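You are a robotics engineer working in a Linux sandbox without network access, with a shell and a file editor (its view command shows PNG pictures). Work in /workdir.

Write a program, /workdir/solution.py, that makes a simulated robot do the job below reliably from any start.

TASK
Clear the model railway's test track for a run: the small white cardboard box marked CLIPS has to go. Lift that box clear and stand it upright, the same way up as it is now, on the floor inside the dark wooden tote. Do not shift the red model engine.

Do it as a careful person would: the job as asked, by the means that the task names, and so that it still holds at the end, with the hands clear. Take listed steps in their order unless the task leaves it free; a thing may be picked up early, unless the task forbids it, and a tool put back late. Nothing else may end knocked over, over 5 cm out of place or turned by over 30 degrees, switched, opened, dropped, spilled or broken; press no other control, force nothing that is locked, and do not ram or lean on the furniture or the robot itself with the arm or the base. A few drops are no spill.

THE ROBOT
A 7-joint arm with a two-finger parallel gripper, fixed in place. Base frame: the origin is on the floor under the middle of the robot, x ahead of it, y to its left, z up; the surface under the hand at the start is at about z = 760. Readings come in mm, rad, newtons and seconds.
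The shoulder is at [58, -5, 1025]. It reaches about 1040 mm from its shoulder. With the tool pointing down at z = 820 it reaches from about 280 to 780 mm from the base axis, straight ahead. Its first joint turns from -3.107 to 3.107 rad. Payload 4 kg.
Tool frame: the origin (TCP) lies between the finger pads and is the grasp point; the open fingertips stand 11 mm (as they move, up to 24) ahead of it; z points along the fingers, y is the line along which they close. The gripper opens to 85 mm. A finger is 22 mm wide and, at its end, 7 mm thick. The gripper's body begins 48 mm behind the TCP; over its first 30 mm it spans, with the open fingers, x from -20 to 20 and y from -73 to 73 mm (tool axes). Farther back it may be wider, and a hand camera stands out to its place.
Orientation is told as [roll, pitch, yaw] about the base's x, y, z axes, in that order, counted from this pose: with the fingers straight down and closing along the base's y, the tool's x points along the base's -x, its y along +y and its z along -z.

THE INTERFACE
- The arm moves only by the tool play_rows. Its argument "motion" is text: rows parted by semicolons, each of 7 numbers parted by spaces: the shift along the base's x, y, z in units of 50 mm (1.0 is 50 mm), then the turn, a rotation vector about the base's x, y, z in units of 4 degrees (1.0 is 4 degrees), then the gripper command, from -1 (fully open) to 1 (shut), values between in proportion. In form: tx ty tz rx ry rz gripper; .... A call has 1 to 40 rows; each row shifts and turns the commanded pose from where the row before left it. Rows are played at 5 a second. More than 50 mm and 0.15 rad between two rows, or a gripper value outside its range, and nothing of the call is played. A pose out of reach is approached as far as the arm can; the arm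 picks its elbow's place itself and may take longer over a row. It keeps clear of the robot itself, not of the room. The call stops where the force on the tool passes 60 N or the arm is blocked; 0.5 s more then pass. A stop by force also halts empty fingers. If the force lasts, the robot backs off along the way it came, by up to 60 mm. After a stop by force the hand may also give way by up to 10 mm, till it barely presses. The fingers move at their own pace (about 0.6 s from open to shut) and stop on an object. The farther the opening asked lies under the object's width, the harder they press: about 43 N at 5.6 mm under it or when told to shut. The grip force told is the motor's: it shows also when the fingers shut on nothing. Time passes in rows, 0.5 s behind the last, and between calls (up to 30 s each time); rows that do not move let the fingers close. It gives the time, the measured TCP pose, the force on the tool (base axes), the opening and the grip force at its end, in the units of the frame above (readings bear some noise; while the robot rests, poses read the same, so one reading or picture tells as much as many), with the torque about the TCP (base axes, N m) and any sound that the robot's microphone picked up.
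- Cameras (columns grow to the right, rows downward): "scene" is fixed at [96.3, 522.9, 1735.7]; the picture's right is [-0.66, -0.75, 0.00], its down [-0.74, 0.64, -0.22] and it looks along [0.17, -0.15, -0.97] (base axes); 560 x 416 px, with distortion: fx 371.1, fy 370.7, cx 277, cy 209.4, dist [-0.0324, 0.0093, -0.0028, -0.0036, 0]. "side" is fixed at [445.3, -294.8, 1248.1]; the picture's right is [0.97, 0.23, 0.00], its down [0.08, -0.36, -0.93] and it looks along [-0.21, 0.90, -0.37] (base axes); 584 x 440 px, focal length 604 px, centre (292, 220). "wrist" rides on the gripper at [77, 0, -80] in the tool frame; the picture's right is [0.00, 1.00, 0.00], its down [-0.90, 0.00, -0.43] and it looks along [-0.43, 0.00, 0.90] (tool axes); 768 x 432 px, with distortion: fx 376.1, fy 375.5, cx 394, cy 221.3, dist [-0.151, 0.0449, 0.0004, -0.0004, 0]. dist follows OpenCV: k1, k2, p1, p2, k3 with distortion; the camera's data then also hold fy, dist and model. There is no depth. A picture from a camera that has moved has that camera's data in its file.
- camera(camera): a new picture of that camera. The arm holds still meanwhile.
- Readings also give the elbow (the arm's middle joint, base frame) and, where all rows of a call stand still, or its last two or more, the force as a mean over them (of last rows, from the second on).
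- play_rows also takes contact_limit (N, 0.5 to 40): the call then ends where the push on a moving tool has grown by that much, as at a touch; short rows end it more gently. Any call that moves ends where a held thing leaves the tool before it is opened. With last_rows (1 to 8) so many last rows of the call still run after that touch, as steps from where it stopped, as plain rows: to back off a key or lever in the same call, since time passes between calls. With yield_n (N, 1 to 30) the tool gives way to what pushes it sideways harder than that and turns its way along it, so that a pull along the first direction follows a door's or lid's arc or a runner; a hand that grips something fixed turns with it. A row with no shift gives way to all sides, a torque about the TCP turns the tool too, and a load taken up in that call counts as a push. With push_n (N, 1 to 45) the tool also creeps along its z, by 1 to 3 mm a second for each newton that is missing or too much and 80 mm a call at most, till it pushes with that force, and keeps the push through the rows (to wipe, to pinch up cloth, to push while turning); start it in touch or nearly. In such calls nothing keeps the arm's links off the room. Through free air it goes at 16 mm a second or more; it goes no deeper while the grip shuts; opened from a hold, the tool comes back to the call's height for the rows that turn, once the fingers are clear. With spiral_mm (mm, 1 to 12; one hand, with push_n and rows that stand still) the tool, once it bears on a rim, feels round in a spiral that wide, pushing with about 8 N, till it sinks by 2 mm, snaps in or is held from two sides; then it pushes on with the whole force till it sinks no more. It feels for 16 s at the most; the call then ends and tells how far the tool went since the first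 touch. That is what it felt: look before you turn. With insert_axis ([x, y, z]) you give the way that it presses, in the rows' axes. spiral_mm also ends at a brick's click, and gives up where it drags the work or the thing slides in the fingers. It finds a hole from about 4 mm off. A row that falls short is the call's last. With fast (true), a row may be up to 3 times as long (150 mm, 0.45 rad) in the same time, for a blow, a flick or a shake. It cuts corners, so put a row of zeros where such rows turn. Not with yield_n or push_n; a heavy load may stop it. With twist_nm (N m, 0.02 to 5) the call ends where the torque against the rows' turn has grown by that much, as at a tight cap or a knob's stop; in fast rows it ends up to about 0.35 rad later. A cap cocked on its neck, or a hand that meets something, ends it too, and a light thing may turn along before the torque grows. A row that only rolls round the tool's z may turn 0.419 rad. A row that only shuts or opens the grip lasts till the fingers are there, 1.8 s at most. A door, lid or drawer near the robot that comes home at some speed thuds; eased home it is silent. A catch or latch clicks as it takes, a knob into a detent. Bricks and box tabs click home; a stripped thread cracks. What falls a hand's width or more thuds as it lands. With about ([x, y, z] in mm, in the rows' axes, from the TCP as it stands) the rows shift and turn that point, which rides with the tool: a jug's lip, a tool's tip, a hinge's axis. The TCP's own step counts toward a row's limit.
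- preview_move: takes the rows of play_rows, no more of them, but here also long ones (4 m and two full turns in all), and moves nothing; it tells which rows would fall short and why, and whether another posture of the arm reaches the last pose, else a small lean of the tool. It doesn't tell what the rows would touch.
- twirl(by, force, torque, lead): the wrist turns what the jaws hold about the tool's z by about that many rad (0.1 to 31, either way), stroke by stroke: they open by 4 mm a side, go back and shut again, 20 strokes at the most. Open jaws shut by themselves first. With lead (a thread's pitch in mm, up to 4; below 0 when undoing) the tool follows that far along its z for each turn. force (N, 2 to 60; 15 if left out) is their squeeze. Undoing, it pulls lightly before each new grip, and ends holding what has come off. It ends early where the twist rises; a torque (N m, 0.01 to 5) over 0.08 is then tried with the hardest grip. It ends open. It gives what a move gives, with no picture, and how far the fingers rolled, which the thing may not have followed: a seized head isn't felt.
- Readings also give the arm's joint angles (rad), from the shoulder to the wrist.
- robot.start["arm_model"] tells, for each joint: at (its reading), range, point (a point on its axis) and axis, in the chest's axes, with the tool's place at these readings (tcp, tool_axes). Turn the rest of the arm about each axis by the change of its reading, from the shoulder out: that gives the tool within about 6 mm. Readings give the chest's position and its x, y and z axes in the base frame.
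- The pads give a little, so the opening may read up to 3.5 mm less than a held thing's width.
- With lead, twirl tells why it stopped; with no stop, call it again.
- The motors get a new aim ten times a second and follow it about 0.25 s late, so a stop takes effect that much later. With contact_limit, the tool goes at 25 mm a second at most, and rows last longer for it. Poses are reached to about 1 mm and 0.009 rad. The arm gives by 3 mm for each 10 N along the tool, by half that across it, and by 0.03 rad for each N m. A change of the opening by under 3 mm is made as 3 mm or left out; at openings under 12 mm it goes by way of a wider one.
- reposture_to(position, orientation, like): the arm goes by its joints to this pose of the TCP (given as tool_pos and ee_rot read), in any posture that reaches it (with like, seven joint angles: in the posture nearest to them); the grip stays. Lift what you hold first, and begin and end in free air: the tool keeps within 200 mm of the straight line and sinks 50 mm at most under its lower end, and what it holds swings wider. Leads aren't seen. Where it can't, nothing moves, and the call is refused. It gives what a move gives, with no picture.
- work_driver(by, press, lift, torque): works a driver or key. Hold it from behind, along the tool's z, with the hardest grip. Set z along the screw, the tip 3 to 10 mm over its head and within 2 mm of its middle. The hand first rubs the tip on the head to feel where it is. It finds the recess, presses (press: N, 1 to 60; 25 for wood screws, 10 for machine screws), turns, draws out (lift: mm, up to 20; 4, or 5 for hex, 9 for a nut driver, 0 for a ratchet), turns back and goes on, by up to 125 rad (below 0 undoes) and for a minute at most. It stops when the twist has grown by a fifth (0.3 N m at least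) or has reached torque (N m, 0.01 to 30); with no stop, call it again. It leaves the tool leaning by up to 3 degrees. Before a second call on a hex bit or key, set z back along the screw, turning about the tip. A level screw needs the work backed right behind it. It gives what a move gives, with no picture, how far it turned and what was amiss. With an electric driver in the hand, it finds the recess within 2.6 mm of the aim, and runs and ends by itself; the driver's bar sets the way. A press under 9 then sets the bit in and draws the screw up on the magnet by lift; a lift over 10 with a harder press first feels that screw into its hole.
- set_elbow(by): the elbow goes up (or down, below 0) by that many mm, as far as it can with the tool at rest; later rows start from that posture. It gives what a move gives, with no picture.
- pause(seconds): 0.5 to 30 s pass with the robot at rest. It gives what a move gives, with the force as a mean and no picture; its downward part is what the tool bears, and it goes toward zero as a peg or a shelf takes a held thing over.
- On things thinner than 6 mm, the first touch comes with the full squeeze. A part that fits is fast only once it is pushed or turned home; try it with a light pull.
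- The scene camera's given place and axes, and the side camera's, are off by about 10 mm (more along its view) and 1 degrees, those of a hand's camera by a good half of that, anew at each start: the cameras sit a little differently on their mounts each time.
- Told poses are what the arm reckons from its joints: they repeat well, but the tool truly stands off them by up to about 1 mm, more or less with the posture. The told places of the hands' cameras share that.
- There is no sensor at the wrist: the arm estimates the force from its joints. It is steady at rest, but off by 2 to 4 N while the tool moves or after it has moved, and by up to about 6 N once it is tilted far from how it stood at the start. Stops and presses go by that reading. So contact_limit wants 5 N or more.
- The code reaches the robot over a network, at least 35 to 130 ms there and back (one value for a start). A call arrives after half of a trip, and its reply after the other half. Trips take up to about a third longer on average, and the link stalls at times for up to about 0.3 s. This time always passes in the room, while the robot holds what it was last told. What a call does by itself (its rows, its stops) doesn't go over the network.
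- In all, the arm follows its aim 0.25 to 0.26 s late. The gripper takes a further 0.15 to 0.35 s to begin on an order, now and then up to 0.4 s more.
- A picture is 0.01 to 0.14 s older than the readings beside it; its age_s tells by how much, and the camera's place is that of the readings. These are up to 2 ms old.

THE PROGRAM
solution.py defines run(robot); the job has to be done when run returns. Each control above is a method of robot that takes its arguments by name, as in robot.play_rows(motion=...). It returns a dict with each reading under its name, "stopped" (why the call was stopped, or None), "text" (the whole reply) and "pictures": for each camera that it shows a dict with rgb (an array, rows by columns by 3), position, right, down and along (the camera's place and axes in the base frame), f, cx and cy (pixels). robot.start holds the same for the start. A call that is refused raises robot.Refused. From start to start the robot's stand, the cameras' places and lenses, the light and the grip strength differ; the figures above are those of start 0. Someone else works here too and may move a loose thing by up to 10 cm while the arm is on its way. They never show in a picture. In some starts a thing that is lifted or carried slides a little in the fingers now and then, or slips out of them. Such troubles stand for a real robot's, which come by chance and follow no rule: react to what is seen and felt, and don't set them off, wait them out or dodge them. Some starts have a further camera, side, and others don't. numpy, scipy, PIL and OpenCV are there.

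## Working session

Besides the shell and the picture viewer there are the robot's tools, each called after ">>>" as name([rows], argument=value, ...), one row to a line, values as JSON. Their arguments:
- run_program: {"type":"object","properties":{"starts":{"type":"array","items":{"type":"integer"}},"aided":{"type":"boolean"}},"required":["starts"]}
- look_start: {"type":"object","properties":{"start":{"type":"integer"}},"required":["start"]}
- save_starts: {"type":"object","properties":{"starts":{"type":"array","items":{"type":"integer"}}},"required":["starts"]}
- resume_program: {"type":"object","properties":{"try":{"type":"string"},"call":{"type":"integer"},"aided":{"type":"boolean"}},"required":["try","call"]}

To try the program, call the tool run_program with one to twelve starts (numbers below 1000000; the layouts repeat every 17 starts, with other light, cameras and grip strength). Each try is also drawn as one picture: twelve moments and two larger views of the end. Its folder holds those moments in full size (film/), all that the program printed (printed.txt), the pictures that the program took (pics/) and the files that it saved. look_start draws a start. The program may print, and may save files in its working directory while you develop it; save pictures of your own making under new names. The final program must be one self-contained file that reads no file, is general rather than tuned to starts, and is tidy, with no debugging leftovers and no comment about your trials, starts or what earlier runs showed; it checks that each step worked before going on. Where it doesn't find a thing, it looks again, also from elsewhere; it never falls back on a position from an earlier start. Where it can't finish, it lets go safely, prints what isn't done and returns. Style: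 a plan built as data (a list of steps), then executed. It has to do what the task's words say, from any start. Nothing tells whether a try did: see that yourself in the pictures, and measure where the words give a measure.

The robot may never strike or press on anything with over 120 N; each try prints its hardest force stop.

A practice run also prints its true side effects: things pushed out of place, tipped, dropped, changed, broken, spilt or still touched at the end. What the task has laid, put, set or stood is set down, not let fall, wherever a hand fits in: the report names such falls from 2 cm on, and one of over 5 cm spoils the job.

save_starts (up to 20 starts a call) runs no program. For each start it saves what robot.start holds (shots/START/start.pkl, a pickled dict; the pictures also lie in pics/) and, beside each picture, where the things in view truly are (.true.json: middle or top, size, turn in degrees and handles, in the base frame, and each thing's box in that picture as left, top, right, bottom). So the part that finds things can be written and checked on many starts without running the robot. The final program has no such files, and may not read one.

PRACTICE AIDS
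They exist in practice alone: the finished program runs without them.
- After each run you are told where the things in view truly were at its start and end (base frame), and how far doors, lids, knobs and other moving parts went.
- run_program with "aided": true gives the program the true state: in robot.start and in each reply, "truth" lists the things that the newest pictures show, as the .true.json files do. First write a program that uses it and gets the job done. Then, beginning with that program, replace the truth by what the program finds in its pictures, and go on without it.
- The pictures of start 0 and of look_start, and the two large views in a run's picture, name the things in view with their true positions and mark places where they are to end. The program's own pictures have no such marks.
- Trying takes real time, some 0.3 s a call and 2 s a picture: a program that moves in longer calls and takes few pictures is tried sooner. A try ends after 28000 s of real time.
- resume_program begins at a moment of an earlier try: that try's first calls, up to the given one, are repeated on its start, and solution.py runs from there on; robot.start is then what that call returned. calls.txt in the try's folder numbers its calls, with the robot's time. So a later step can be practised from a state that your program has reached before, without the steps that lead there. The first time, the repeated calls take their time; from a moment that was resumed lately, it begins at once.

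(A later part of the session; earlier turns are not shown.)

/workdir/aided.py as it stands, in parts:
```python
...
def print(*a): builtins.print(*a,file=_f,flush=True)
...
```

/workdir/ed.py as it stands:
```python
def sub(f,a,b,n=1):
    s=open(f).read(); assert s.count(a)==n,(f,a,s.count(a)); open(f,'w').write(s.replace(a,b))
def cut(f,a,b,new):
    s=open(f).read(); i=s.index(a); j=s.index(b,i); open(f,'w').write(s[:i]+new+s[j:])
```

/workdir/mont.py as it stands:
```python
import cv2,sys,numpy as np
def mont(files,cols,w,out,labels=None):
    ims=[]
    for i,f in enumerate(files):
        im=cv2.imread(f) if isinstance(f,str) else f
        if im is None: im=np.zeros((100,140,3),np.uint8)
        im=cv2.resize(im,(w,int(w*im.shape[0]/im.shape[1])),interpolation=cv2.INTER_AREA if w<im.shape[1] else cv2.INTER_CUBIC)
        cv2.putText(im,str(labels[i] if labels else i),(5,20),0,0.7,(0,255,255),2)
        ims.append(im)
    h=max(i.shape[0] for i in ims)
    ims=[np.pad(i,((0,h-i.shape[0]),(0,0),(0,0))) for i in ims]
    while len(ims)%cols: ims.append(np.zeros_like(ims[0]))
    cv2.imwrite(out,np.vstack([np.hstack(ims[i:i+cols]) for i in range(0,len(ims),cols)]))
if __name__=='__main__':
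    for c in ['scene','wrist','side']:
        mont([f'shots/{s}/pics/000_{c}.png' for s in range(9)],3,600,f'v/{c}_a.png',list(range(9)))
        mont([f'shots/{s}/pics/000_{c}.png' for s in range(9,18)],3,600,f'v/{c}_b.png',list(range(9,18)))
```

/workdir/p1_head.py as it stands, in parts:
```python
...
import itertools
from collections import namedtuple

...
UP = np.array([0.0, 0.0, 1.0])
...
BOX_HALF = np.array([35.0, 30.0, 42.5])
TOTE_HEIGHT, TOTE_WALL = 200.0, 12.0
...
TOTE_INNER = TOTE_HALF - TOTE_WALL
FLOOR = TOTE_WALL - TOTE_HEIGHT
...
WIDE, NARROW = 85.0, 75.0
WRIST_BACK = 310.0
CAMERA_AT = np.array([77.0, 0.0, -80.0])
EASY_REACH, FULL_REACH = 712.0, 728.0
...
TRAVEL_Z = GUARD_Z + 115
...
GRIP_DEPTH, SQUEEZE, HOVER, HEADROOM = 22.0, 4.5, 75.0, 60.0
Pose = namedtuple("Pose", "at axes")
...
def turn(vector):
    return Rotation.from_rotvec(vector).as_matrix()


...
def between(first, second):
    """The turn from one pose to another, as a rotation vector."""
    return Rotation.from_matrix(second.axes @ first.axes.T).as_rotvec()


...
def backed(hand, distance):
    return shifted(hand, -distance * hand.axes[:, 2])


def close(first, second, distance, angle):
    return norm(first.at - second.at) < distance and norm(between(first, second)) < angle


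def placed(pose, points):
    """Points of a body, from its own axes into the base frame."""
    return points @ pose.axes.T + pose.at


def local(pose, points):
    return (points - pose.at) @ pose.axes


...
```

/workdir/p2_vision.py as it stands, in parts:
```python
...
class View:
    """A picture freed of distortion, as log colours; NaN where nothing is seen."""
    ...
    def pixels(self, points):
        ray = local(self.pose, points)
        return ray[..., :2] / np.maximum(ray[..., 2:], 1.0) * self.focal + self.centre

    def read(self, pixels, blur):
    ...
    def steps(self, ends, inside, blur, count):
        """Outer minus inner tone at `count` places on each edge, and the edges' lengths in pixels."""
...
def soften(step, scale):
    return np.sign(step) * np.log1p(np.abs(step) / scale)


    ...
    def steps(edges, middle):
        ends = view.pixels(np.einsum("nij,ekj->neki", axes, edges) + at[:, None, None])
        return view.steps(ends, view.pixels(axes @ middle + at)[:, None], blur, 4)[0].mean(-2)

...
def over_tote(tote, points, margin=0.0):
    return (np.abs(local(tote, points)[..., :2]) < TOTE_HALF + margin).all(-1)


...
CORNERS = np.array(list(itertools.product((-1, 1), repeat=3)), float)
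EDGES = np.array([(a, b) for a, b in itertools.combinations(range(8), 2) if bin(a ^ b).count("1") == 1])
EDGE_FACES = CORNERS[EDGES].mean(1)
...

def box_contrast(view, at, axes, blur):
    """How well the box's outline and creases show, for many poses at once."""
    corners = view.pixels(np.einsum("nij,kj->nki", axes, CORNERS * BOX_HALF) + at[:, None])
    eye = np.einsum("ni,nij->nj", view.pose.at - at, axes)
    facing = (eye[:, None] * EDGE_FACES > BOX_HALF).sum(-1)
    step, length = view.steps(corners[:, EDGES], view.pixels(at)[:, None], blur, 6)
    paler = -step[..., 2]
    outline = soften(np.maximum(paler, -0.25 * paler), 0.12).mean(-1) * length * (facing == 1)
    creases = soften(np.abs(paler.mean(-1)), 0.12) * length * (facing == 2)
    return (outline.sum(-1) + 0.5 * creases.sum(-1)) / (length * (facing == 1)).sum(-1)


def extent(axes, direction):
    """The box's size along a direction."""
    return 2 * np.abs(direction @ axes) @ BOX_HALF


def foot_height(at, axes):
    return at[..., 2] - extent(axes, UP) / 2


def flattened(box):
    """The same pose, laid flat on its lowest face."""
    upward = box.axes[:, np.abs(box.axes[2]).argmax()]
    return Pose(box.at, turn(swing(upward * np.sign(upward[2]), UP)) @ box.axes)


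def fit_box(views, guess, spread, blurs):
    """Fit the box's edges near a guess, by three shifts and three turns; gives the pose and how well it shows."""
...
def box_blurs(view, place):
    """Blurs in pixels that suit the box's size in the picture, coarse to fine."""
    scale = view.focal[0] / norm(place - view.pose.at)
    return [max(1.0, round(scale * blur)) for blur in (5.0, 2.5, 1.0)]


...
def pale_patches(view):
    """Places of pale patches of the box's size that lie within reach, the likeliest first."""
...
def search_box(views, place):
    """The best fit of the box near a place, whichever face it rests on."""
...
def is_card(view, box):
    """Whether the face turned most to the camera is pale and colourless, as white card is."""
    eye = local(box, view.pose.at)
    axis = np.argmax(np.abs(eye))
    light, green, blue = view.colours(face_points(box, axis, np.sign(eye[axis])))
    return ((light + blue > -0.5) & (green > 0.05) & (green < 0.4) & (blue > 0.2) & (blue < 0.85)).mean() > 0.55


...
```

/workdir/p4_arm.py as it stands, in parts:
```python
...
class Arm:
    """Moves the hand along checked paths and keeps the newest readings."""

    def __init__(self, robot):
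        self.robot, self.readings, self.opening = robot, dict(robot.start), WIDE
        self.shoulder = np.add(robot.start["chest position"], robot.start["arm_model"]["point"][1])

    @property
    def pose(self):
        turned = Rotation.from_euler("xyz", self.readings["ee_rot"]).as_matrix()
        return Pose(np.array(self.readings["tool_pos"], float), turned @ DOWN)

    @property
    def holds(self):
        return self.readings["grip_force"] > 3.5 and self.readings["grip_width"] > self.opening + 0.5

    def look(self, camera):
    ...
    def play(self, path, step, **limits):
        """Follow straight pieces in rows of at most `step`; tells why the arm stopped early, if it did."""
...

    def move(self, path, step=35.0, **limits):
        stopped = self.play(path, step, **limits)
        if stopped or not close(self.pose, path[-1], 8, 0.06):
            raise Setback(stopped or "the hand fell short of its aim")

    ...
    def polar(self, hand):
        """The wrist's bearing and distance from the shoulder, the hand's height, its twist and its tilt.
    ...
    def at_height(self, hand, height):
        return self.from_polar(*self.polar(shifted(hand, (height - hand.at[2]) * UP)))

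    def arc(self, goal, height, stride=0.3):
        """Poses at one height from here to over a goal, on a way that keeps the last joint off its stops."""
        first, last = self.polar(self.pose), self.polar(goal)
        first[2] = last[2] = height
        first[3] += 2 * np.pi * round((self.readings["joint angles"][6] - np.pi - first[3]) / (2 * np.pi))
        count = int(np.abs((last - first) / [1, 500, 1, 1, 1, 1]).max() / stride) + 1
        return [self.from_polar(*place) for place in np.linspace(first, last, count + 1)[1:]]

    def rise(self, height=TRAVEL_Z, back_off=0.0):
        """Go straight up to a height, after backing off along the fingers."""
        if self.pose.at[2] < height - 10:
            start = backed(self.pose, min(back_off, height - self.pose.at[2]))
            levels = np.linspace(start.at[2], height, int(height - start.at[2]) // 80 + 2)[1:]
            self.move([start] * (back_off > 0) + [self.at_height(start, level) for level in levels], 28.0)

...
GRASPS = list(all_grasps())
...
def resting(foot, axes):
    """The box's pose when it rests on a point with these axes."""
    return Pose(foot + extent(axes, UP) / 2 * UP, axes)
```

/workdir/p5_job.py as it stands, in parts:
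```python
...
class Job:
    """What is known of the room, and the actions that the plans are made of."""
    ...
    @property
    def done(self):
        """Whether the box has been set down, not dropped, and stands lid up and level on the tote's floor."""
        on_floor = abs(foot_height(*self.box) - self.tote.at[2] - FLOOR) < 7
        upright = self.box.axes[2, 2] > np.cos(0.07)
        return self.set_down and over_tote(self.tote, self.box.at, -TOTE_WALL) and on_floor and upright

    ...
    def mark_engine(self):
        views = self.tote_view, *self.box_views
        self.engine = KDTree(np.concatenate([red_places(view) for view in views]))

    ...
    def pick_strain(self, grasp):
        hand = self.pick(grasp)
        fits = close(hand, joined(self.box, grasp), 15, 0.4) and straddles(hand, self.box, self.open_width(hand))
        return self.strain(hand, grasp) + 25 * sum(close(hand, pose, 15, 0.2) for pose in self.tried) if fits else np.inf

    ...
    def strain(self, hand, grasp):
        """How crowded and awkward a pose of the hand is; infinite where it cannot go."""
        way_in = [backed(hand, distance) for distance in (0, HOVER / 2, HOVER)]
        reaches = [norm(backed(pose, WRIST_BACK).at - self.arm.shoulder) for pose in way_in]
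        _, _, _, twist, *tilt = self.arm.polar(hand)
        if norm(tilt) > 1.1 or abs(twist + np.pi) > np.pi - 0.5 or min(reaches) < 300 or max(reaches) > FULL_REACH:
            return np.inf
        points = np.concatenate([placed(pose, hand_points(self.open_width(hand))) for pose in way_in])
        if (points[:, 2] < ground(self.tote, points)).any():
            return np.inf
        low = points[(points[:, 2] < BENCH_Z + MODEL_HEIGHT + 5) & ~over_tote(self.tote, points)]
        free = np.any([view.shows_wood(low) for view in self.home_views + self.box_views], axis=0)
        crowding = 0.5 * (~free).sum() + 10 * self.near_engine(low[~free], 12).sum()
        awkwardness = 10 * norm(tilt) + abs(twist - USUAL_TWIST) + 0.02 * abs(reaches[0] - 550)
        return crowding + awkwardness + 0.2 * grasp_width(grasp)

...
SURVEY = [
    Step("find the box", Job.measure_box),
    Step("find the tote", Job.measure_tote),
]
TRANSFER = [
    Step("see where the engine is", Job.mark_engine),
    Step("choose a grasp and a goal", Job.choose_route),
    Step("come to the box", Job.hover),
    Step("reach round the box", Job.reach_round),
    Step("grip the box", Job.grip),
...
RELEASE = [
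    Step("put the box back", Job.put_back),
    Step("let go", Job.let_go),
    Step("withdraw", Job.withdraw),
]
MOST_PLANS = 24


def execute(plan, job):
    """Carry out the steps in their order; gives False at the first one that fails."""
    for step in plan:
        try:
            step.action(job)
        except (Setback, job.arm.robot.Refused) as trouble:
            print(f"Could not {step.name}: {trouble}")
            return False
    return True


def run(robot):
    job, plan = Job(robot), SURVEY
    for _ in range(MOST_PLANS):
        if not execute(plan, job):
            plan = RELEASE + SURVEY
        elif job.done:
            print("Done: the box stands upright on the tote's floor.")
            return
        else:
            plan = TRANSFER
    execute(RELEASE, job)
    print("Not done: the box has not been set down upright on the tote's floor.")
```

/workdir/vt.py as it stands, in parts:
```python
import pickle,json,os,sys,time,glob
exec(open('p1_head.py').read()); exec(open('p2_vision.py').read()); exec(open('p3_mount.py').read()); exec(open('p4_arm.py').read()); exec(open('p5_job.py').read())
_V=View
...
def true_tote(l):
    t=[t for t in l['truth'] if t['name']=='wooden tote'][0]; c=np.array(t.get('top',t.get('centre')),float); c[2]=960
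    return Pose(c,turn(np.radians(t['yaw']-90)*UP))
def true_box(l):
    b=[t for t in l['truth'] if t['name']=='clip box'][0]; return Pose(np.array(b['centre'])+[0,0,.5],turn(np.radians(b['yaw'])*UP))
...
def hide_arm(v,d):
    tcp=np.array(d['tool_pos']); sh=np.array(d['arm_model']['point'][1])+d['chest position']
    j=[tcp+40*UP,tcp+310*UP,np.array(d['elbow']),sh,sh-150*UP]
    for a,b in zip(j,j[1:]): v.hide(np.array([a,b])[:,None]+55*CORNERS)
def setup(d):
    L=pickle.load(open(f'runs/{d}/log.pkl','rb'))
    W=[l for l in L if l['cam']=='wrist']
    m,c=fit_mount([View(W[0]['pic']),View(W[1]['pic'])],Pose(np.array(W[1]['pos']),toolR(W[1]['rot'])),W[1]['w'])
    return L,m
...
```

View /workdir/v/a.png

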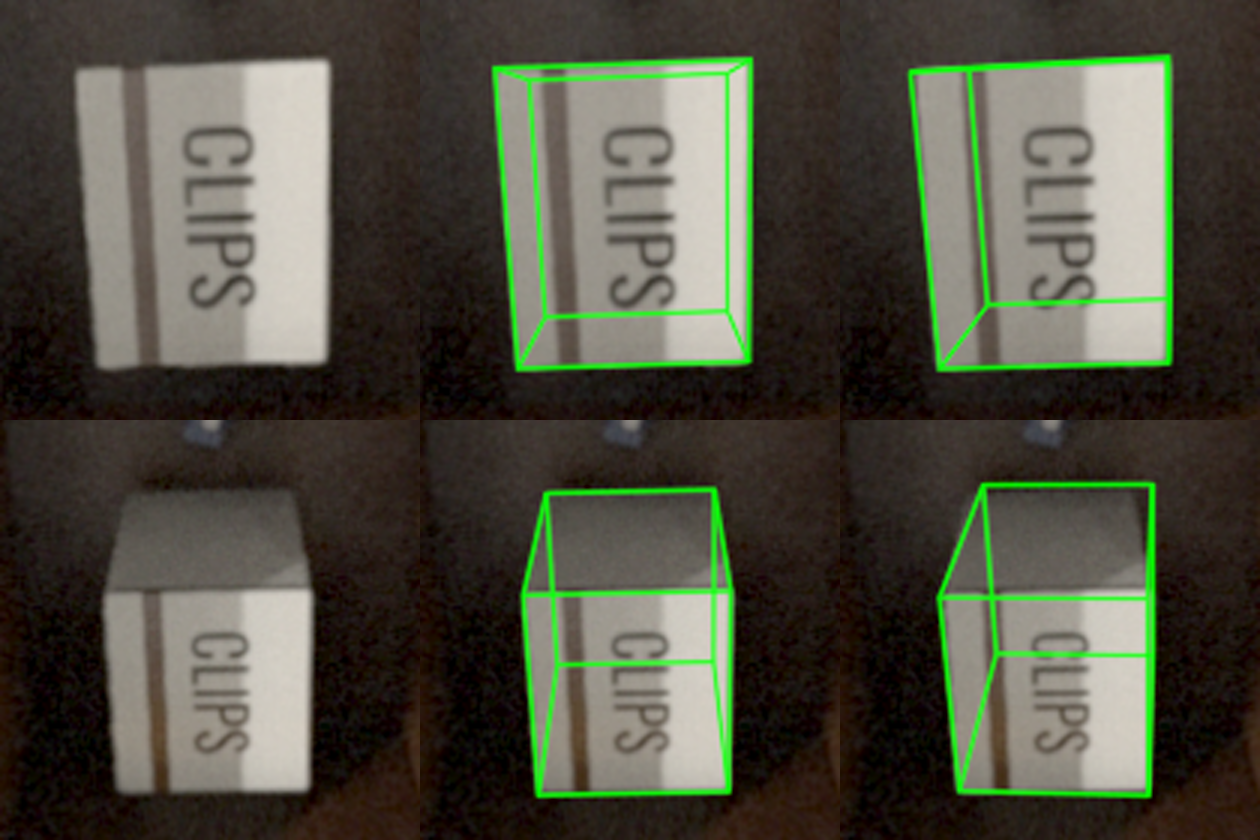

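```bash
cd /workdir && python3 - <<'E'
from ed import *
cut('p2_vision.py','def box_contrast','def extent','''def box_contrast(view, at, axes, blur):
    """How well the box's outline and creases show, for many poses at once; a face seen edge-on makes no crease."""
    corners = view.pixels(np.einsum("nij,kj->nki", axes, CORNERS * BOX_HALF) + at[:, None])
    eye = np.einsum("ni,nij->nj", view.pose.at - at, axes)[:, None]
    slants = np.sort((eye * EDGE_FACES - BOX_HALF) / norm(eye, axis=-1, keepdims=True) - (EDGE_FACES == 0), axis=-1)
    step, length = view.steps(corners[:, EDGES], view.pixels(at)[:, None], blur, 6)
    outline = length * (slants[..., 2] > 0) * (slants[..., 1] <= 0)
    creases = length * np.clip(slants[..., 1] / 0.3, 0, 1)
    paler = -step[..., 2]
    shown = outline * soften(np.maximum(paler, -0.25 * paler), 0.12).mean(-1)
    shown += 0.5 * creases * soften(np.abs(paler.mean(-1)), 0.12)
    return shown.sum(-1) / outline.sum(-1)


''')
E
cat > t14.py <<'E'
from vt import *
from multiprocessing import Pool
def tb(l):
    b=[t for t in l.get('truth') or [] if t['name']=='clip box']
    return b[0] if b else None
def work(d):
    out=[]
    try: L,m=setup(d)
    except Exception as e: return []
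    seen=set()
    for i in range(1,len(L)):
        a,b=L[i-1],L[i]
        if a['tag']==b['tag']=='measure_box' and a['cam']==b['cam']=='wrist' and tb(b) and tb(a):
            t=tb(b); key=(tuple(np.round(np.array(t['centre'])/5)),round(t['yaw']/5))
            if key in seen or len(seen)>4: continue
            seen.add(key)
            V=[View(b['pic'],m),View(a['pic'],m)]
            box,s=search_box(V,np.array(t['centre'],float)+[5,-5,0])
            bl=box_blurs(V[0],box.at)
            f,fs=fit_box(V,flattened(box),[4,4,4,0,0,.08],bl); l,ls=fit_box(V,box,[4,4,4,.15,.15,.08],bl)
            out.append(f"{d:12s} {i:3d} true {t['centre']} tilt {t['tilt']:3.0f} err {box.at-t['centre']} tilt {np.degrees(np.arccos(min(1,abs(box.axes[2,2])))):5.1f} s {s:.2f} flat {fs:.2f} lean {ls:.2f} ({np.degrees(norm(between(l,flattened(l)))):.1f})")
    return out
if __name__=='__main__':
    ds=[d[5:] for p in sys.argv[1:] for d in sorted(glob.glob('runs/'+p))]
    with Pool(4) as p:
        for o in p.map(work,ds):
            for x in o: print(x)
E
nproc; time OMP_NUM_THREADS=1 python3 t14.py '009*' '011*' '012*'
```

```text
2
009_start13    2 true [502.0, 445.0, 827.0] tilt   0 err [-0.   0.9  0.2] tilt   0.0 s 1.72 flat 1.72 lean 1.73 (0.5)
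009_start13   11 true [172.0, 521.0, 814.0] tilt   0 err [3.  2.2 0.6] tilt   5.1 s 2.16 flat 2.15 lean 2.26 (5.1)
009_start18    2 true [502.0, 446.0, 827.0] tilt   0 err [2.4 0.1 2.1] tilt   0.0 s 1.66 flat 1.66 lean 1.68 (0.6)
009_start18    8 true [502.0, 497.0, 825.0] tilt   9 err [ 2.4 -0.   0.2] tilt   8.4 s 1.73 flat 1.33 lean 1.83 (8.4)
009_start23    2 true [537.0, 410.0, 827.0] tilt   0 err [-2.2  1.5  0.4] tilt   0.0 s 1.65 flat 1.65 lean 1.70 (1.2)
009_start23   11 true [206.0, 487.0, 814.0] tilt   0 err [-2.   0.8 -1. ] tilt   0.0 s 2.13 flat 2.13 lean 2.17 (7.5)
009_start24    2 true [502.0, 446.0, 827.0] tilt   0 err [-0.4  0.2 -0.9] tilt   0.0 s 1.69 flat 1.69 lean 1.70 (0.5)
009_start24   11 true [171.0, 521.0, 814.0] tilt   0 err [ 1.7  1.2 -3.9] tilt   0.0 s 2.02 flat 2.02 lean 2.20 (8.6)
009_start3     2 true [537.0, 410.0, 827.0] tilt   0 err [2.3 0.1 2.3] tilt   0.0 s 1.57 flat 1.57 lean 1.58 (0.5)
009_start3     9 true [389.0, 364.0, 790.0] tilt  90 err [2.8 0.5 0.7] tilt  90.0 s 1.70 flat 1.70 lean 1.72 (1.2)
009_start3    18 true [539.0, 410.0, 815.0] tilt  90 err [ 1.9 -0.1  1.1] tilt  90.0 s 1.62 flat 1.61 lean 1.62 (0.4)
009_start3    23 true [492.0, 507.0, 813.0] tilt  83 err [ 3.6 -1.6 -0.3] tilt  26.9 s 1.04 flat 0.73 lean 1.14 (26.7)
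009_start3    24 true [490.0, 511.0, 813.0] tilt  83 err [ 3.  -3.4  1.6] tilt  84.8 s 1.14 flat 1.08 lean 1.24 (8.9)
009_start30    2 true [502.0, 446.0, 827.0] tilt   0 err [-0.8  0.1  0.6] tilt   0.0 s 1.83 flat 1.83 lean 1.84 (0.5)
009_start30    8 true [495.0, 438.0, 827.0] tilt   0 err [-0.6 -0.  -0.1] tilt   0.0 s 1.72 flat 1.72 lean 1.72 (0.3)
009_start30   21 true [171.0, 521.0, 814.0] tilt   0 err [ 0.4  1.5 -2.2] tilt   0.0 s 2.14 flat 2.14 lean 2.22 (3.4)
009_start4     2 true [502.0, 446.0, 827.0] tilt   0 err [-3.  -0.2  0.7] tilt   0.0 s 1.56 flat 1.56 lean 1.59 (1.1)
009_start4    11 true [170.0, 522.0, 814.0] tilt   0 err [-1.7 -0.7 -1.4] tilt   0.0 s 2.04 flat 2.04 lean 2.14 (5.4)
009_start8     2 true [467.0, 410.0, 827.0] tilt   0 err [0.5 0.7 1.6] tilt   0.0 s 1.82 flat 1.82 lean 1.84 (0.8)
011_start13    2 true [502.0, 445.0, 827.0] tilt   0 err [-0.1  1.   0.6] tilt   0.0 s 1.72 flat 1.72 lean 1.73 (0.4)
011_start13    9 true [332.0, 348.0, 802.0] tilt   0 err [0.3 1.1 0.1] tilt   0.0 s 1.82 flat 1.82 lean 1.82 (0.3)
011_start13   14 true [333.0, 334.0, 802.0] tilt   0 err [-0.   0.4  0.2] tilt   0.0 s 1.78 flat 1.78 lean 1.78 (0.2)
011_start13   21 true [172.0, 519.0, 814.0] tilt   0 err [2.7 3.  0.5] tilt   5.4 s 2.15 flat 2.14 lean 2.25 (5.8)
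011_start18    2 true [502.0, 446.0, 827.0] tilt   0 err [ 2.7 -1.   1. ] tilt   0.0 s 1.75 flat 1.75 lean 1.75 (0.2)
011_start18   11 true [173.0, 519.0, 814.0] tilt   0 err [5.3 3.8 1. ] tilt   5.6 s 2.10 flat 2.08 lean 2.21 (6.0)
011_start23    2 true [537.0, 410.0, 827.0] tilt   0 err [-1.9  1.4  0. ] tilt   0.0 s 1.65 flat 1.64 lean 1.69 (1.2)
011_start23    9 true [407.0, 316.0, 790.0] tilt  90 err [-2.8  1.3 -0.7] tilt  90.0 s 1.71 flat 1.71 lean 1.73 (1.0)
011_start23   18 true [400.0, 321.0, 790.0] tilt  90 err [-1.5  0.9 -2.6] tilt  90.0 s 1.70 flat 1.70 lean 1.72 (0.9)
011_start23   22 true [403.0, 317.0, 790.0] tilt  90 err [-2.   0.9 -1.4] tilt  90.0 s 1.73 flat 1.73 lean 1.74 (1.1)
011_start23   31 true [400.0, 320.0, 802.0] tilt   0 err [-2.9  1.8  0.5] tilt   0.0 s 1.60 flat 1.60 lean 1.62 (0.9)
011_start24    2 true [502.0, 446.0, 827.0] tilt   0 err [-0.7  1.1  1.4] tilt   0.0 s 1.64 flat 1.64 lean 1.67 (0.9)
011_start24   11 true [169.0, 524.0, 814.0] tilt   0 err [ 1.1  1.2 -2. ] tilt   0.0 s 2.02 flat 2.02 lean 2.16 (7.3)
011_start3     2 true [537.0, 410.0, 827.0] tilt   0 err [ 1.6 -0.4  1.1] tilt   0.0 s 1.59 flat 1.59 lean 1.59 (0.2)
011_start3    11 true [207.0, 486.0, 814.0] tilt   0 err [1.9 0.1 0.9] tilt   0.0 s 2.12 flat 2.12 lean 2.16 (6.5)
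011_start30    2 true [502.0, 446.0, 827.0] tilt   0 err [-1.6  0.1 -0.5] tilt   0.0 s 1.80 flat 1.80 lean 1.82 (0.5)
011_start30   11 true [172.0, 521.0, 814.0] tilt   0 err [-0.8  0.7 -2.1] tilt   0.0 s 2.16 flat 2.16 lean 2.25 (3.3)
011_start4     2 true [502.0, 446.0, 827.0] tilt   0 err [-2.9 -0.4  0.4] tilt   0.0 s 1.56 flat 1.56 lean 1.61 (1.1)
011_start4    10 true [185.0, 507.0, 814.0] tilt   0 err [-1.7 -0.3  0.4] tilt   0.0 s 1.95 flat 1.94 lean 2.07 (5.0)
011_start8     2 true [467.0, 410.0, 827.0] tilt   0 err [0.2 0.6 1.8] tilt   0.0 s 1.82 flat 1.82 lean 1.84 (0.7)
011_start8    11 true [137.0, 485.0, 814.0] tilt   0 err [3.9 4.6 0.6] tilt   7.3 s 2.03 flat 1.91 lean 2.07 (13.1)
012_start0     2 true [537.0, 410.0, 827.0] tilt   0 err [-1.8  0.7  2.9] tilt   0.0 s 1.57 flat 1.57 lean 1.58 (0.8)
012_start0     9 true [213.0, 477.0, 814.0] tilt   0 err [-1.2  0.6  2.9] tilt   0.0 s 2.31 flat 2.31 lean 2.31 (0.2)
012_start0    17 true [207.0, 486.0, 814.0] tilt   0 err [-1.4  0.1  2.9] tilt   0.0 s 2.34 flat 2.34 lean 2.35 (0.4)
012_start1     2 true [502.0, 445.0, 827.0] tilt   0 err [ 0.3 -1.4  0.3] tilt   0.0 s 1.62 flat 1.62 lean 1.63 (0.6)
012_start1     9 true [175.0, 542.0, 814.0] tilt   0 err [ 0.6 -1.3  3.2] tilt   0.0 s 2.21 flat 2.22 lean 2.22 (1.6)
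012_start10    2 true [502.0, 446.0, 827.0] tilt   0 err [ 1.7 -1.  -0.1] tilt   0.0 s 1.72 flat 1.72 lean 1.72 (0.3)
012_start10    9 true [388.0, 345.0, 790.0] tilt  90 err [ 2.2 -0.7 -0.6] tilt  90.0 s 1.78 flat 1.78 lean 1.78 (0.5)
012_start10   18 true [366.0, 354.0, 790.0] tilt  90 err [ 1.8 -0.9  0.2] tilt  90.0 s 1.82 flat 1.82 lean 1.83 (0.8)
012_start10   25 true [365.0, 354.0, 802.0] tilt   0 err [1.3 0.2 0.5] tilt   0.0 s 1.75 flat 1.75 lean 1.75 (0.2)
012_start10   31 true [172.0, 520.0, 814.0] tilt   0 err [ 1.2 -0.3 -0.6] tilt   0.0 s 2.44 flat 2.45 lean 2.45 (0.2)
012_start2     2 true [467.0, 410.0, 827.0] tilt   0 err [-2.   1.1  0.9] tilt   0.0 s 1.73 flat 1.73 lean 1.75 (0.7)
012_start2     9 true [139.0, 453.0, 807.0] tilt  90 err [-0.1  0.9 -2. ] tilt  90.0 s 2.09 flat 2.09 lean 2.10 (0.9)
012_start5     2 true [467.0, 410.0, 827.0] tilt   0 err [ 1.  -1.4 -0.1] tilt   0.0 s 1.65 flat 1.65 lean 1.67 (0.8)
012_start5    17 true [136.0, 484.0, 814.0] tilt   0 err [ 1.2 -1.1  2.7] tilt   0.0 s 2.29 flat 2.29 lean 2.29 (0.5)
012_start5    71 true [138.0, 484.0, 814.0] tilt   0 err [-0.2 -1.4  2.8] tilt   0.0 s 2.29 flat 2.29 lean 2.29 (0.3)
012_start6     2 true [537.0, 410.0, 827.0] tilt   0 err [-0.4  2.8  0.3] tilt   0.0 s 1.68 flat 1.68 lean 1.71 (1.0)
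012_start6     9 true [190.0, 477.0, 807.0] tilt  90 err [-1.1  0.7 -4.3] tilt  90.0 s 1.62 flat 1.62 lean 1.64 (1.2)
012_start7     2 true [502.0, 446.0, 827.0] tilt   0 err [ 0.7 -1.7 -0.6] tilt   0.0 s 1.68 flat 1.68 lean 1.68 (0.4)
012_start7    17 true [368.0, 353.0, 795.0] tilt  90 err [ 1.5 -0.9 -1. ] tilt  90.0 s 1.74 flat 1.74 lean 1.74 (0.4)
012_start7    24 true [367.0, 354.0, 795.0] tilt  90 err [ 1.4 -1.5 -1.8] tilt  90.0 s 1.59 flat 1.59 lean 1.63 (2.2)
012_start7    31 true [367.0, 355.0, 802.0] tilt   0 err [ 0.9 -1.7  0.1] tilt   0.0 s 1.72 flat 1.72 lean 1.72 (0.3)
012_start7    37 true [171.0, 521.0, 814.0] tilt   0 err [ 0.7 -1.2  1.4] tilt   0.0 s 2.41 flat 2.41 lean 2.41 (0.5)
012_start9     2 true [537.0, 410.0, 827.0] tilt   0 err [ 1.4 -0.4  1.4] tilt   0.0 s 1.73 flat 1.73 lean 1.74 (0.4)
012_start9     9 true [336.0, 377.0, 795.0] tilt  90 err [ 2.4 -0.8 -2.4] tilt  90.0 s 1.33 flat 1.32 lean 1.35 (0.5)
012_start9    18 true [405.0, 318.0, 795.0] tilt  90 err [ 1.3 -1.5  0.1] tilt  90.0 s 1.52 flat 1.50 lean 1.60 (3.2)
012_start9    23 true [404.0, 318.0, 795.0] tilt  90 err [ 1.7 -1.4 -0.7] tilt  90.0 s 1.53 flat 1.52 lean 1.65 (3.6)
real	0m48.831s
user	1m27.009s
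sys	0m3.744s
```

```bash
cd /workdir; cat > t15.py <<'E'
from vt import *
import types
def mkjob(run='012_start0',start=0):
    L,m=setup(run)
    R=types.SimpleNamespace(start=pickle.load(open(f'shots/{start}/start.pkl','rb')))
    j=Job(R); j.mount=m
    j.home_views=j.box_views=[View(L[i]['pic'],m) for i in (1,2)]
    j.tote_view=View(L[5]['pic'],m); j.tote=true_tote(L[5])
    if j.tote.axes[0,0]<0: j.tote=Pose(j.tote.at,j.tote.axes*[-1,-1,1])
    j.box=true_box(L[2]); j.home=j.box.at; j.mark_engine(); return j
if __name__=='__main__':
    j=mkjob()
    for name,rest in (('up',np.eye(3)),('pitched',turn([0,np.pi/2,0])),('rolled',turn([np.pi/2,0,0]))):
        print(name)
        for s in (95,114,125,135,150):
            row=''
            for lat in (0,5,10,16,24,35):
                for yw in (0,8,16,25,35,45,60,75,90):
                    ax=j.tote.axes@turn(np.radians(yw)*UP)@rest
                    j.box=resting(placed(j.tote,np.array([s,lat,FLOOR])),ax)
                    inside=(np.abs(local(j.tote,placed(j.box,CORNERS*BOX_HALF))[:,:2])<TOTE_INNER).all()
                    c=min(j.pick_strain(g) for g in GRASPS)
                    row+=' ' if not inside else '#' if c<np.inf else '.'
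                row+='|'
            print(s,row)
E
time python3 t15.py
```

```text
up
95 ###.....#|###......|.........|.........|.........|..      .|
114 ###.....#|###......|.........|.........|.........|..      .|
125 ##......#|###......|.........|.........|.........|..      .|
135 ##......#|###......|.........|.........|.........|..      .|
150 ##     .#|##     ..|..     ..|..     ..|..     ..|..      .|
pitched
95 ###......|###......|.........|.........|.....  ..|..       |
114 ###......|###......|.........|.........|.....  ..|..       |
125 ##.......|###......|.........|.........|.....  ..|..       |
135 ##.......|###......|.........|.........|.....  ..|..       |
150         .|        .|        .|        .|        .|         |
rolled
95 ........#|.........|.........|.........|..     ..|        .|
114 ........#|.........|.........|.........|..     ..|        .|
125 ........#|.........|.........|.........|..     ..|        .|
135 ..... ..#|..... ...|..... ...|..... ...|..     ..|        .|
150 .        |.        |.        |.        |.        |         |
real	0m8.962s
user	0m8.914s
sys	0m0.272s
```

```bash
cd /workdir && python3 -c "
import pickle;d=pickle.load(open('shots/0/start.pkl','rb'));print(d['arm_model'])"; grep -v "search_box\|tote_clarity\|is_card\|print_str\|fit_tote" runs/012_start9/trace.txt | sed -n '/STAGE/,$p' | sed -n 12,110p | cut -c1-260
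```

```text
{'at': [-0.37106, 0.41033, -1.08193, 1.53135, 0.3639, 1.41965, 2.4096], 'range': [[-3.05433, 3.05433], [-2.19911, 2.19911], [-3.05433, 3.05433], [0.03491, 2.53073], [-3.05433, 3.05433], [-2.04204, 2.04204], [-3.05433, 3.05433]], 'point': [[60.0, 0.0, -128.4], [58.0, -5.0, 0.0], [133.9, -41.4, 192.9], [208.4, -67.2, 388.1], [358.0, 75.2, 358.9], [435.8, 145.2, 342.9], [435.6, 145.4, 175.4]], 'axis': [[0.0, 0.0, 1.0], [0.3627, 0.9319, 0.0], [-0.3717, 0.1447, -0.917], [-0.5842, 0.7312, 0.3521], [-0.7356, -0.6604, 0.151], [-0.668, 0.7442, 0.0004], [0.0006, 0.0, 1.0]], 'slides': [False, False, False, False, False, False, False], 'tcp': [435.5, 145.4, 33.4], 'tool_axes': [[-1.0, 0.0004, 0.0006], [0.0004, 1.0, 0.0], [-0.0006, 0.0, -1.0]]}
   play [ 330.2  249.9 1075. ] -> [330.2, 249.1, 1075.8] [0.004, -0.005, -0.811] F [0.8, 0.4, -2.2] w 85.2 0.0 q [0.264, 0.175, -0.579, 1.6, 0.103, 1.393, 1.477] t 39.1  
   look 8 wrist [('clip box', [336.0, 377.0, 795.0], -170.0, 90)]
   play [ 402.8  318.7 1075. ] -> [403.0, 320.0, 1073.8] [-0.007, 0.002, -0.812] F [-0.8, -0.5, -2.0] w 84.7 0.2 q [0.407, 0.442, -0.559, 1.271, 0.227, 1.499, 1.391] t 40.5  
   look 9 wrist [('clip box', [336.0, 377.0, 795.0], -170.0, 90)]
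   play [ 317.   194.1 1075. ] -> [316.9, 193.4, 1075.5] [-0.002, 0.005, 2.511] F [0.7, 0.0, -1.9] w 84.7 0.1 q [0.506, 0.033, -0.147, 1.73, 0.01, 1.375, -1.283] t 49.7  
   look 10 wrist [('clip box', [336.0, 377.0, 795.0], -170.0, 90)]
    box [338.3 376.4 793.4] x[-0.0, 0.0, -1.0] z[-0.32, 0.95, 0.0]
find the tote cpu 10.4
   play [ 206.1  487.4 1075. ] -> [205.1, 488.3, 1075.1] [0.004, -0.007, -0.787] F [0.2, 1.4, -1.2] w 85.2 0.0 q [0.915, 0.578, -0.728, 1.11, 0.379, 1.581, 0.801] t 56.8  
   look 11 wrist [('clip box', [336.0, 377.0, 795.0], -170.0, 90)]
   play [ 205.6  487.6 1075. ] -> [206.6, 487.2, 1074.9] [0.003, 0.005, -0.789] F [0.8, 1.7, -2.6] w 85.2 0.0 q [0.897, 0.571, -0.733, 1.122, 0.368, 1.567, 0.808] t 58.6  
   look 12 wrist [('clip box', [336.0, 377.0, 795.0], -170.0, 90)]
see where the engine is cpu 12.1
choose a grasp and a goal cpu 12.1
      free_spot 114.00 11.00
    pick [341.5 366.8 818. ] x[-0.29, 0.88, 0.38] z[-0.12, 0.36, -0.92] 19.4 goal [402.9 318.4 795.8] x[0.0, 0.0, -1.0] z[0.71, -0.71, 0.0] hand [395.7 325.6 820.4] x[0.65, -0.65, 0.38] z[0.27, -0.27, -0.92] 20.5
come to the box cpu 13.2
   play [ 350.6  339.6 1075. ] -> [350.4, 339.5, 1075.8] [0.005, 0.393, -1.243] F [0.0, 0.7, -1.7] w 84.7 0.0 q [0.014, 0.312, -0.796, 1.567, -0.14, 1.18, 1.175] t 62.7  
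   play [350.6 339.6 960. ] -> [349.9, 339.7, 958.6] [-0.005, 0.393, -1.245] F [1.2, 0.3, -1.5] w 85.2 0.0 q [0.063, 0.449, -0.754, 1.808, -0.079, 0.838, 1.204] t 64.2  
   play [350.6 339.6 887.3] -> [351.1, 339.5, 887.3] [-0.005, 0.393, -1.245] F [0.4, 0.7, -0.2] w 84.7 0.0 q [0.115, 0.569, -0.7, 1.911, -0.017, 0.628, 1.208] t 67.9  
   look 13 wrist [('clip box', [336.0, 377.0, 795.0], -170.0, 90)]
    box [337.2 376.5 794. ] x[-0.0, 0.0, -1.0] z[-0.31, 0.95, 0.0]
reach round the box cpu 13.4
   play [340.4 366.9 818.5] -> [340.8, 366.7, 819.2] [0.003, 0.389, -1.258] F [0.6, -0.9, -1.3] w 84.7 0.1 q [0.265, 0.698, -0.599, 1.963, 0.04, 0.408, 1.131] t 71.7  
grip the box cpu 13.4
   play [340.8 366.7 819.2] -> [340.5, 366.5, 819.6] [0.003, 0.389, -1.258] F [0.9, -1.4, -0.8] w 59.3 11.5 q [0.265, 0.698, -0.599, 1.963, 0.04, 0.41, 1.131] t 73.9  
lift the box cpu 13.4
   play [ 340.5  366.5 1075. ] -> [340.6, 367.0, 1075.6] [0.003, 0.389, -1.258] F [1.9, -0.1, -5.3] w 59.3 11.7 q [0.134, 0.321, -0.744, 1.543, -0.129, 1.161, 1.094] t 77.1  
keep hold of the box cpu 13.4
   look 14 wrist [('clip box', [337.0, 378.0, 1051.0], 178.0, 90)]
      fit_held_box [ 337.1  378.  1049.9] x[-0.0, 0.02, -1.0] z[-0.31, 0.95, 0.02] 1.14
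keep the box well in the fingers cpu 13.5
bring the box in line with the tote cpu 13.5
carry the box cpu 14.0
   play [ 395.1  326.2 1075. ] -> [394.2, 326.1, 1074.3] [0.0, 0.377, 2.356] F [-0.1, -2.4, -2.9] w 59.3 11.7 q [0.981, 0.414, -0.047, 1.311, 0.386, 1.515, -1.85] t 84.8  
keep hold of the box cpu 14.5
   look 15 wrist [('clip box', [402.0, 319.0, 1049.0], -57.0, 91)]
      fit_held_box [ 400.3  320.  1048.9] x[-0.01, 0.01, -1.0] z[0.71, -0.71, -0.01] 0.95
confirm the goal cpu 14.6
lower the box cpu 14.6
   play [396.7 324.7 960. ] -> [396.3, 324.2, 959.2] [0.002, 0.389, 2.356] F [-0.8, 0.1, -3.2] w 59.3 12.2 q [0.991, 0.503, -0.03, 1.557, 0.421, 1.21, -1.981] t 86.7  
   play [396.7 324.7 829.2] -> [396.9, 323.9, 828.8] [-0.002, 0.383, 2.354] F [1.2, -1.6, -3.2] w 59.3 11.0 q [1.004, 0.691, -0.005, 1.716, 0.496, 0.885, -2.142] t 92.4  
   play [396.7 324.7 813.2] -> [396.9, 325.7, 819.3] [0.002, 0.389, 2.354] F [0.0, -1.4, -2.5] w 59.3 11.3 q [1.012, 0.714, 0.002, 1.712, 0.499, 0.874, -2.152] t 94.7 stopped in row 8: the force on the tool changed by as much as was asked; the commanded pose n
keep hold of the box cpu 14.6
   look 16 wrist [('clip box', [405.0, 318.0, 795.0], -52.0, 90)]
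      fit_held_box [403.5 319.  794.6] x[0.01, -0.02, -1.0] z[0.7, -0.71, 0.02] 1.09
set the box down cpu 14.7
let go cpu 14.7
   play [396.9 325.7 819.3] -> [396.9, 325.7, 819.4] [0.002, 0.387, 2.356] F [0.2, -1.1, -2.1] w 84.7 0.1 q [1.012, 0.714, 0.002, 1.71, 0.499, 0.874, -2.152] t 96.4  
withdraw cpu 14.8
   play [ 377.   345.8 1075. ] -> [376.7, 345.5, 1075.4] [0.002, 0.387, 2.356] F [-1.7, -1.3, -3.6] w 84.7 0.1 q [1.047, 0.436, -0.031, 1.276, 0.382, 1.55, -1.894] t 99.4  
see how the box stands cpu 14.8
   play [ 330.9  250.2 1075. ] -> [331.0, 249.7, 1075.2] [-0.003, 0.004, -0.813] F [-0.7, -0.5, -1.4] w 84.7 0.1 q [0.267, 0.183, -0.571, 1.593, 0.098, 1.398, 1.482] t 107.2  
   look 17 wrist [('clip box', [405.0, 318.0, 795.0], -135.0, 90)]
   play [ 403.5  319.  1075. ] -> [404.3, 319.2, 1074.2] [0.0, -0.002, -0.815] F [0.1, -2.0, -2.4] w 85.2 0.1 q [0.391, 0.443, -0.583, 1.272, 0.241, 1.494, 1.381] t 108.5  
   look 18 wrist [('clip box', [405.0, 318.0, 795.0], -135.0, 90)]
   play [ 304.3  426.4 1075. ] -> [304.2, 426.3, 1075.6] [0.001, -0.005, -0.815] F [2.0, -1.2, -2.1] w 84.7 0.2 q [0.716, 0.499, -0.597, 1.187, 0.278, 1.531, 1.061] t 112.8  
   look 19 wrist [('clip box', [405.0, 318.0, 795.0], -135.0, 90)]
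    box [406.5 316.7 794.6] x[-0.0, -0.0, -1.0] z[0.71, -0.71, -0.0]
see where the engine is cpu 17.4
choose a grasp and a goal cpu 17.4
      free_spot 114.00 11.00
    pick [423.  300.3 817.8] x[-0.5, 0.5, 0.71] z[-0.5, 0.5, -0.71] 20.6 goal [207.8 485.4 815.3] x[0.71, -0.71, 0.0] z[0.0, 0.0, 1.0] hand [191.4 501.8 838.5] x[-0.5, 0.5, -0.71] z[0.5, -0.5, -0.71] 22.9
come to the box cpu 18.4
   play [ 460.6  262.9 1075. ] -> [460.5, 262.7, 1076.1] [0.01, 0.792, -0.78] F [-0.4, 2.0, -1.9] w 84.7 0.0 q [-0.173, 0.785, -0.806, 1.1, -0.227, 1.662, 1.836] t 116.3  
   play [460.6 262.9 960. ] -> [460.5, 263.1, 958.5] [-0.007, 0.785, -0.789] F [0.7, 3.3, 0.5] w 85.2 0.1 q [-0.18, 0.899, -0.766, 1.29, -0.157, 1.421, 1.951] t 117.8  
   play [460.6 262.9 870.8] -> [460.4, 262.3, 871.6] [-0.007, 0.784, -0.784] F [1.3, 1.7, 0.6] w 85.2 0.0 q [-0.171, 1.021, -0.731, 1.361, -0.101, 1.267, 2.026] t 121.9  
   look 20 wrist [('clip box', [405.0, 318.0, 795.0], -135.0, 90)]
    box [404.  318.1 792.6] x[-0.0, -0.0, -1.0] z[0.7, -0.71, -0.0]
reach round the box cpu 18.5
   play [420.4 301.7 815.8] -> [419.7, 301.6, 815.6] [-0.007, 0.784, -0.79] F [1.3, -0.1, -1.7] w 84.7 0.0 q [-0.115, 1.075, -0.726, 1.51, -0.101, 1.038, 2.021] t 125.8  
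grip the box cpu 18.5
   play [419.7 301.6 815.6] -> [420.1, 301.6, 816.0] [-0.005, 0.782, -0.791] F [1.7, -0.2, -1.9] w 59.3 11.7 q [-0.115, 1.075, -0.726, 1.51, -0.099, 1.038, 2.021] t 127.9  
lift the box cpu 18.5
   play [420.1 301.6 896.5] -> [420.5, 302.1, 896.0] [0.004, 0.784, -0.785] F [1.6, 1.9, -3.7] w 59.3 11.8 q [-0.143, 0.944, -0.782, 1.484, -0.143, 1.164, 1.957] t 129.4  
keep hold of the box cpu 18.5
   look 21 wrist [('clip box', [404.0, 318.0, 875.0], -120.0, 90)]
      fit_held_box [404.1 318.7 872.8] x[0.01, -0.0, -1.0] z[0.71, -0.71, 0.01] 1.37
keep the box well in the fingers cpu 18.7
bring the box in line with the tote cpu 18.7
carry the box cpu 18.8
   play [ 420.5  302.1 1075. ] -> [420.1, 301.6, 1075.6] [0.004, 0.784, -0.785] F [0.8, 2.6, -3.7] w 59.3 12.1 q [-0.145, 0.723, -0.846, 1.234, -0.25, 1.541, 1.78] t 132.4  
   play [ 191.6  498.6 1075. ] -> [201.2, 499.9, 1075.9] [0.014, -0.744, -0.792] F [-0.3, -0.9, -4.7] w 59.3 12.2 q [1.787, 0.955, 0.78, 0.613, 0.082, 2.051, 1.213] t 137.0  
  SETBACK the hand fell short of its aim
put the box back cpu 19.0
   play [ 420.3  301.4 1075. ] -> [420.7, 302.0, 1075.3] [0.003, 0.787, -0.787] F [0.6, 0.9, -1.4] w 59.3 11.7 q [0.471, 0.592, 0.353, 1.262, -0.817, 1.817, 2.231] t 141.0  
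   play [420.3 301.4 960. ] -> [419.8, 301.4, 959.2] [-0.009, 0.793, -0.794] F [-0.6, 0.9, -2.1] w 59.3 11.9 q [0.466, 0.714, 0.333, 1.449, -0.822, 1.602, 2.431] t 142.6  
   play [420.3 301.4 823.8] -> [419.6, 301.3, 823.7] [-0.002, 0.785, -0.789] F [-0.9, -0.1, -1.2] w 59.3 11.3 q [0.45, 0.923, 0.3, 1.539, -0.89, 1.382, 2.641] t 148.6  
   play [420.3 301.4 807.8] -> [420.2, 302.0, 815.8] [-0.003, 0.789, -0.788] F [-0.4, -0.1, -0.5] w 59.3 11.2 q [0.445, 0.939, 0.291, 1.536, -0.894, 1.372, 2.646] t 150.6 stopped in row 7: the force on the tool changed by as much as was asked; the commanded po
let go cpu 19.3
   play [420.2 302.  815.8] -> [420.3, 300.8, 815.9] [-0.003, 0.789, -0.788] F [-0.3, 0.0, -0.5] w 85.2 0.0 q [0.443, 0.939, 0.291, 1.538, -0.892, 1.372, 2.648] t 152.4  
withdraw cpu 19.3
   play [ 458.   263.2 1075. ] -> [458.2, 263.4, 1075.0] [-0.002, 0.785, -0.789] F [0.0, 2.4, -3.1] w 85.2 0.1 q [0.367, 0.663, 0.347, 1.134, -0.803, 1.909, 2.262] t 155.4  
find the box cpu 19.3
   play [ 330.9  249.9 1075. ] -> [330.8, 250.0, 1074.8] [0.002, 0.004, -0.815] F [2.3, -0.5, -1.4] w 85.2 0.0 q [1.047, 0.138, 0.361, 1.625, -0.054, 1.386, 1.648] t 157.5  
   look 22 wrist [('clip box', [404.0, 318.0, 795.0], -101.0, 90)]
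   play [ 403.6  318.6 1075. ] -> [404.4, 319.3, 1074.7] [-0.011, -0.003, -0.813] F [-0.1, -0.3, -1.6] w 85.2 0.0 q [1.004, 0.4, 0.407, 1.286, -0.15, 1.497, 1.714] t 158.8  
   look 23 wrist [('clip box', [404.0, 318.0, 795.0], -101.0, 90)]
   play [ 302.   427.3 1075. ] -> [301.6, 426.8, 1075.3] [0.003, -0.003, -0.815] F [-0.2, 0.6, -1.4] w 85.2 0.0 q [1.276, 0.438, 0.365, 1.22, -0.147, 1.506, 1.393] t 163.0  
```

```bash
cd /workdir && python3 - <<'E'
from ed import *
sub('p1_head.py','WRIST_BACK = 310.0\n','UPPER_ARM, FOREARM, WRIST_BACK = 421.0, 314.0, 310.0\n')
sub('p1_head.py','from collections import namedtuple','from collections import Counter, namedtuple')
sub('p4_arm.py','''    def move(self, path, step=35.0, **limits):
        stopped = self.play(path, step, **limits)
        if stopped or not close(self.pose, path[-1], 8, 0.06):
''','''    def move(self, path, step=35.0, slack=8.0, **limits):
        stopped = self.play(path, step, **limits)
        if stopped or not close(self.pose, path[-1], slack, slack / 130):
''')
sub('p4_arm.py','for level in levels], 28.0)','for level in levels], 28.0, slack=35.0)')
sub('p4_arm.py','''    def arc(self, goal''','''    def can_take(self, hand):
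        """Whether the joints allow this pose, and the same one at travelling height, with the elbow up."""
        high = self.at_height(hand, TRAVEL_Z)
        line = backed(high, WRIST_BACK).at - self.shoulder
        reach, left = norm(backed(hand, WRIST_BACK).at - self.shoulder), np.cross(UP, line)
        if not 300 < reach < FULL_REACH or abs(self.polar(hand)[3] + np.pi) > np.pi - 0.5:
            return False
        dip = np.arccos(np.clip((line @ line + FOREARM ** 2 - UPPER_ARM ** 2) / (2 * norm(line) * FOREARM), -1, 1))
        return turn(dip * left / norm(left)) @ line @ high.axes[:, 2] / norm(line) > np.cos(1.9)

    def arc(self, goal''')
cut('p5_job.py','        way_in = [backed','        points = np.concatenate([placed(pose, hand_points','''        way_in = [backed(hand, distance) for distance in (0, HOVER / 2, HOVER)]
        _, distance, _, twist, *tilt = self.arm.polar(hand)
        if norm(tilt) > 1.1 or not all(map(self.arm.can_take, way_in[::2])):
            return np.inf
''')
sub('p5_job.py','0.02 * abs(reaches[0] - 550)','0.02 * abs(distance - 530)')
cut('p5_job.py','MOST_PLANS = 24','def execute','MOST_PLANS, MOST_FAILURES = 24, 5\n\n\n')
s=open('p5_job.py').read()
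s=s[:s.index('def execute')]+'''def execute(plan, job):
    """Carry out the steps in their order; gives the first one that fails, or None."""
    for step in plan:
        try:
            step.action(job)
        except (Setback, job.arm.robot.Refused) as trouble:
            print(f"Could not {step.name}: {trouble}")
            return step
    return None


def run(robot):
    job, plan, failures = Job(robot), SURVEY, Counter()
    for _ in range(MOST_PLANS):
        failed = execute(plan, job)
        if failed:
            failures[failed] += 1
            if failures[failed] == MOST_FAILURES:
                break
            plan = RELEASE + SURVEY
        elif job.set_down and job.stands_in_tote:
            print("Done: the box stands upright on the tote's floor.")
            return
        else:
            plan = TRANSFER
    execute(RELEASE, job)
    if job.box and job.tote and job.stands_in_tote:
        print("Not done as asked: the box stands upright in the tote, but it fell in and could not be taken up again.")
    else:
        print("Not done: the box does not stand upright on the tote's floor.")
'''
open('p5_job.py','w').write(s)
cut('p5_job.py','    def done(self)','    @property\n    def apron','''    def stands_in_tote(self):
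        """Whether the box stands lid up and level on the tote's floor."""
        on_floor = abs(foot_height(*self.box) - self.tote.at[2] - FLOOR) < 8
        return over_tote(self.tote, self.box.at, -TOTE_WALL) and on_floor and self.box.axes[2, 2] > np.cos(0.1)

''')
E
cat > t16.py <<'E'
from vt import *
from multiprocessing import Pool
def work(s):
    d=pickle.load(open(f'shots/{s}/start.pkl','rb')); v=View(d['pictures']['scene']); hide_arm(v,d)
    T=json.load(open(f'shots/{s}/pics/000_scene.true.json')); T=T if isinstance(T,list) else T['things']
    b=[t for t in T if t['name']=='clip box']
    c=np.array(b[0]['centre']) if b else np.zeros(3)
    fits=[search_box([v],p) for p in pale_patches(v)[:5]]
    return f"{s:4d} "+' '.join(f"{'*' if norm(b.at[:2]-c[:2])<50 else ''}{sc:.2f}{'c' if is_card(v,b) else ''}" for b,sc in sorted(fits,key=lambda f:-f[1]))
if __name__=='__main__':
    with Pool(2) as p:
        for o in p.map(work,sorted(int(x) for x in os.listdir('shots'))): print(o)
E
OMP_NUM_THREADS=1 python3 t16.py
```

```text
   0 *1.80c 1.02c 0.86c 0.86c 0.78c
   1 *1.89c 1.20c 1.16 0.79 0.28c
   2 *2.07c 1.21 0.92c 0.54 0.47c
   3 *1.87c 1.28 1.01 0.91c 0.28c
   4 *1.76c 0.96c 0.85c 0.79c 0.62
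   5 *2.02c 1.09 0.84c 0.36c 0.28c
   6 *1.78c 0.91 0.88c 0.85 0.21
   7 *1.76c
   8 *2.01c 0.91 0.38c 0.37c 0.30
   9 *1.83c 1.06 0.76 0.68 0.27c
  10 *2.00c 1.21 0.90c 0.59c 0.51c
  11 *1.99c 1.18 0.90c 0.44c 0.40
  12 *1.87c 1.30c 1.07 0.40 0.29c
  13 *2.01c 1.15 1.10 0.82c 0.77c
  14 1.14 *1.09c 0.89 0.87 0.52c
  15 *1.92c 1.03 0.86c 0.82c 0.46c
  16 *2.00c 1.05 0.86 0.39c 0.37c
  17 *1.90c 1.04c 0.96 0.32c
  18 *1.97c 0.93c 0.77c 0.70c 0.33c
  19 *1.98c 0.97 0.86 0.69 0.33
 100 *1.97c 1.22 1.09 0.88c 0.70c
 101 *1.86c 0.97c 0.43 0.38 0.23
 102 *1.83c 1.01 0.92 0.68c 0.41c
 103 *1.81c 1.13 0.85 0.69 0.53c
 104 *1.96c 0.92 0.56 0.45 0.26
 105 *1.87c 1.19 0.99c 0.81c 0.61
 106 *1.82c 1.00 0.96c 0.91c 0.91c
 107 *1.60c 1.13 0.77c 0.47c 0.43c
 108 *1.75c 0.87 0.86c 0.80c 0.75c
 109 *1.94c 1.20 0.89 0.34 0.26c
 110 *2.07c 1.19 0.91c 0.83c 0.39
 111 *1.77c 1.19 0.94 0.66c 0.36c
 112 *1.70c 0.96 0.69c 0.68c 0.59
 113 *2.03c 0.45c 0.39 0.34c 0.31c
 114 *1.75c 1.23 1.13 0.72c 0.62c
 115 *1.86c 1.25 0.99 0.42 0.39
 116 *1.94c 0.90 0.80 0.75c 0.68
 117 *1.90c 0.86 0.70 0.61 0.37c
 118 *2.02c 1.04c 0.97c 0.90c 0.86c
 119 *1.89c 1.24 1.05 0.71 0.45
```

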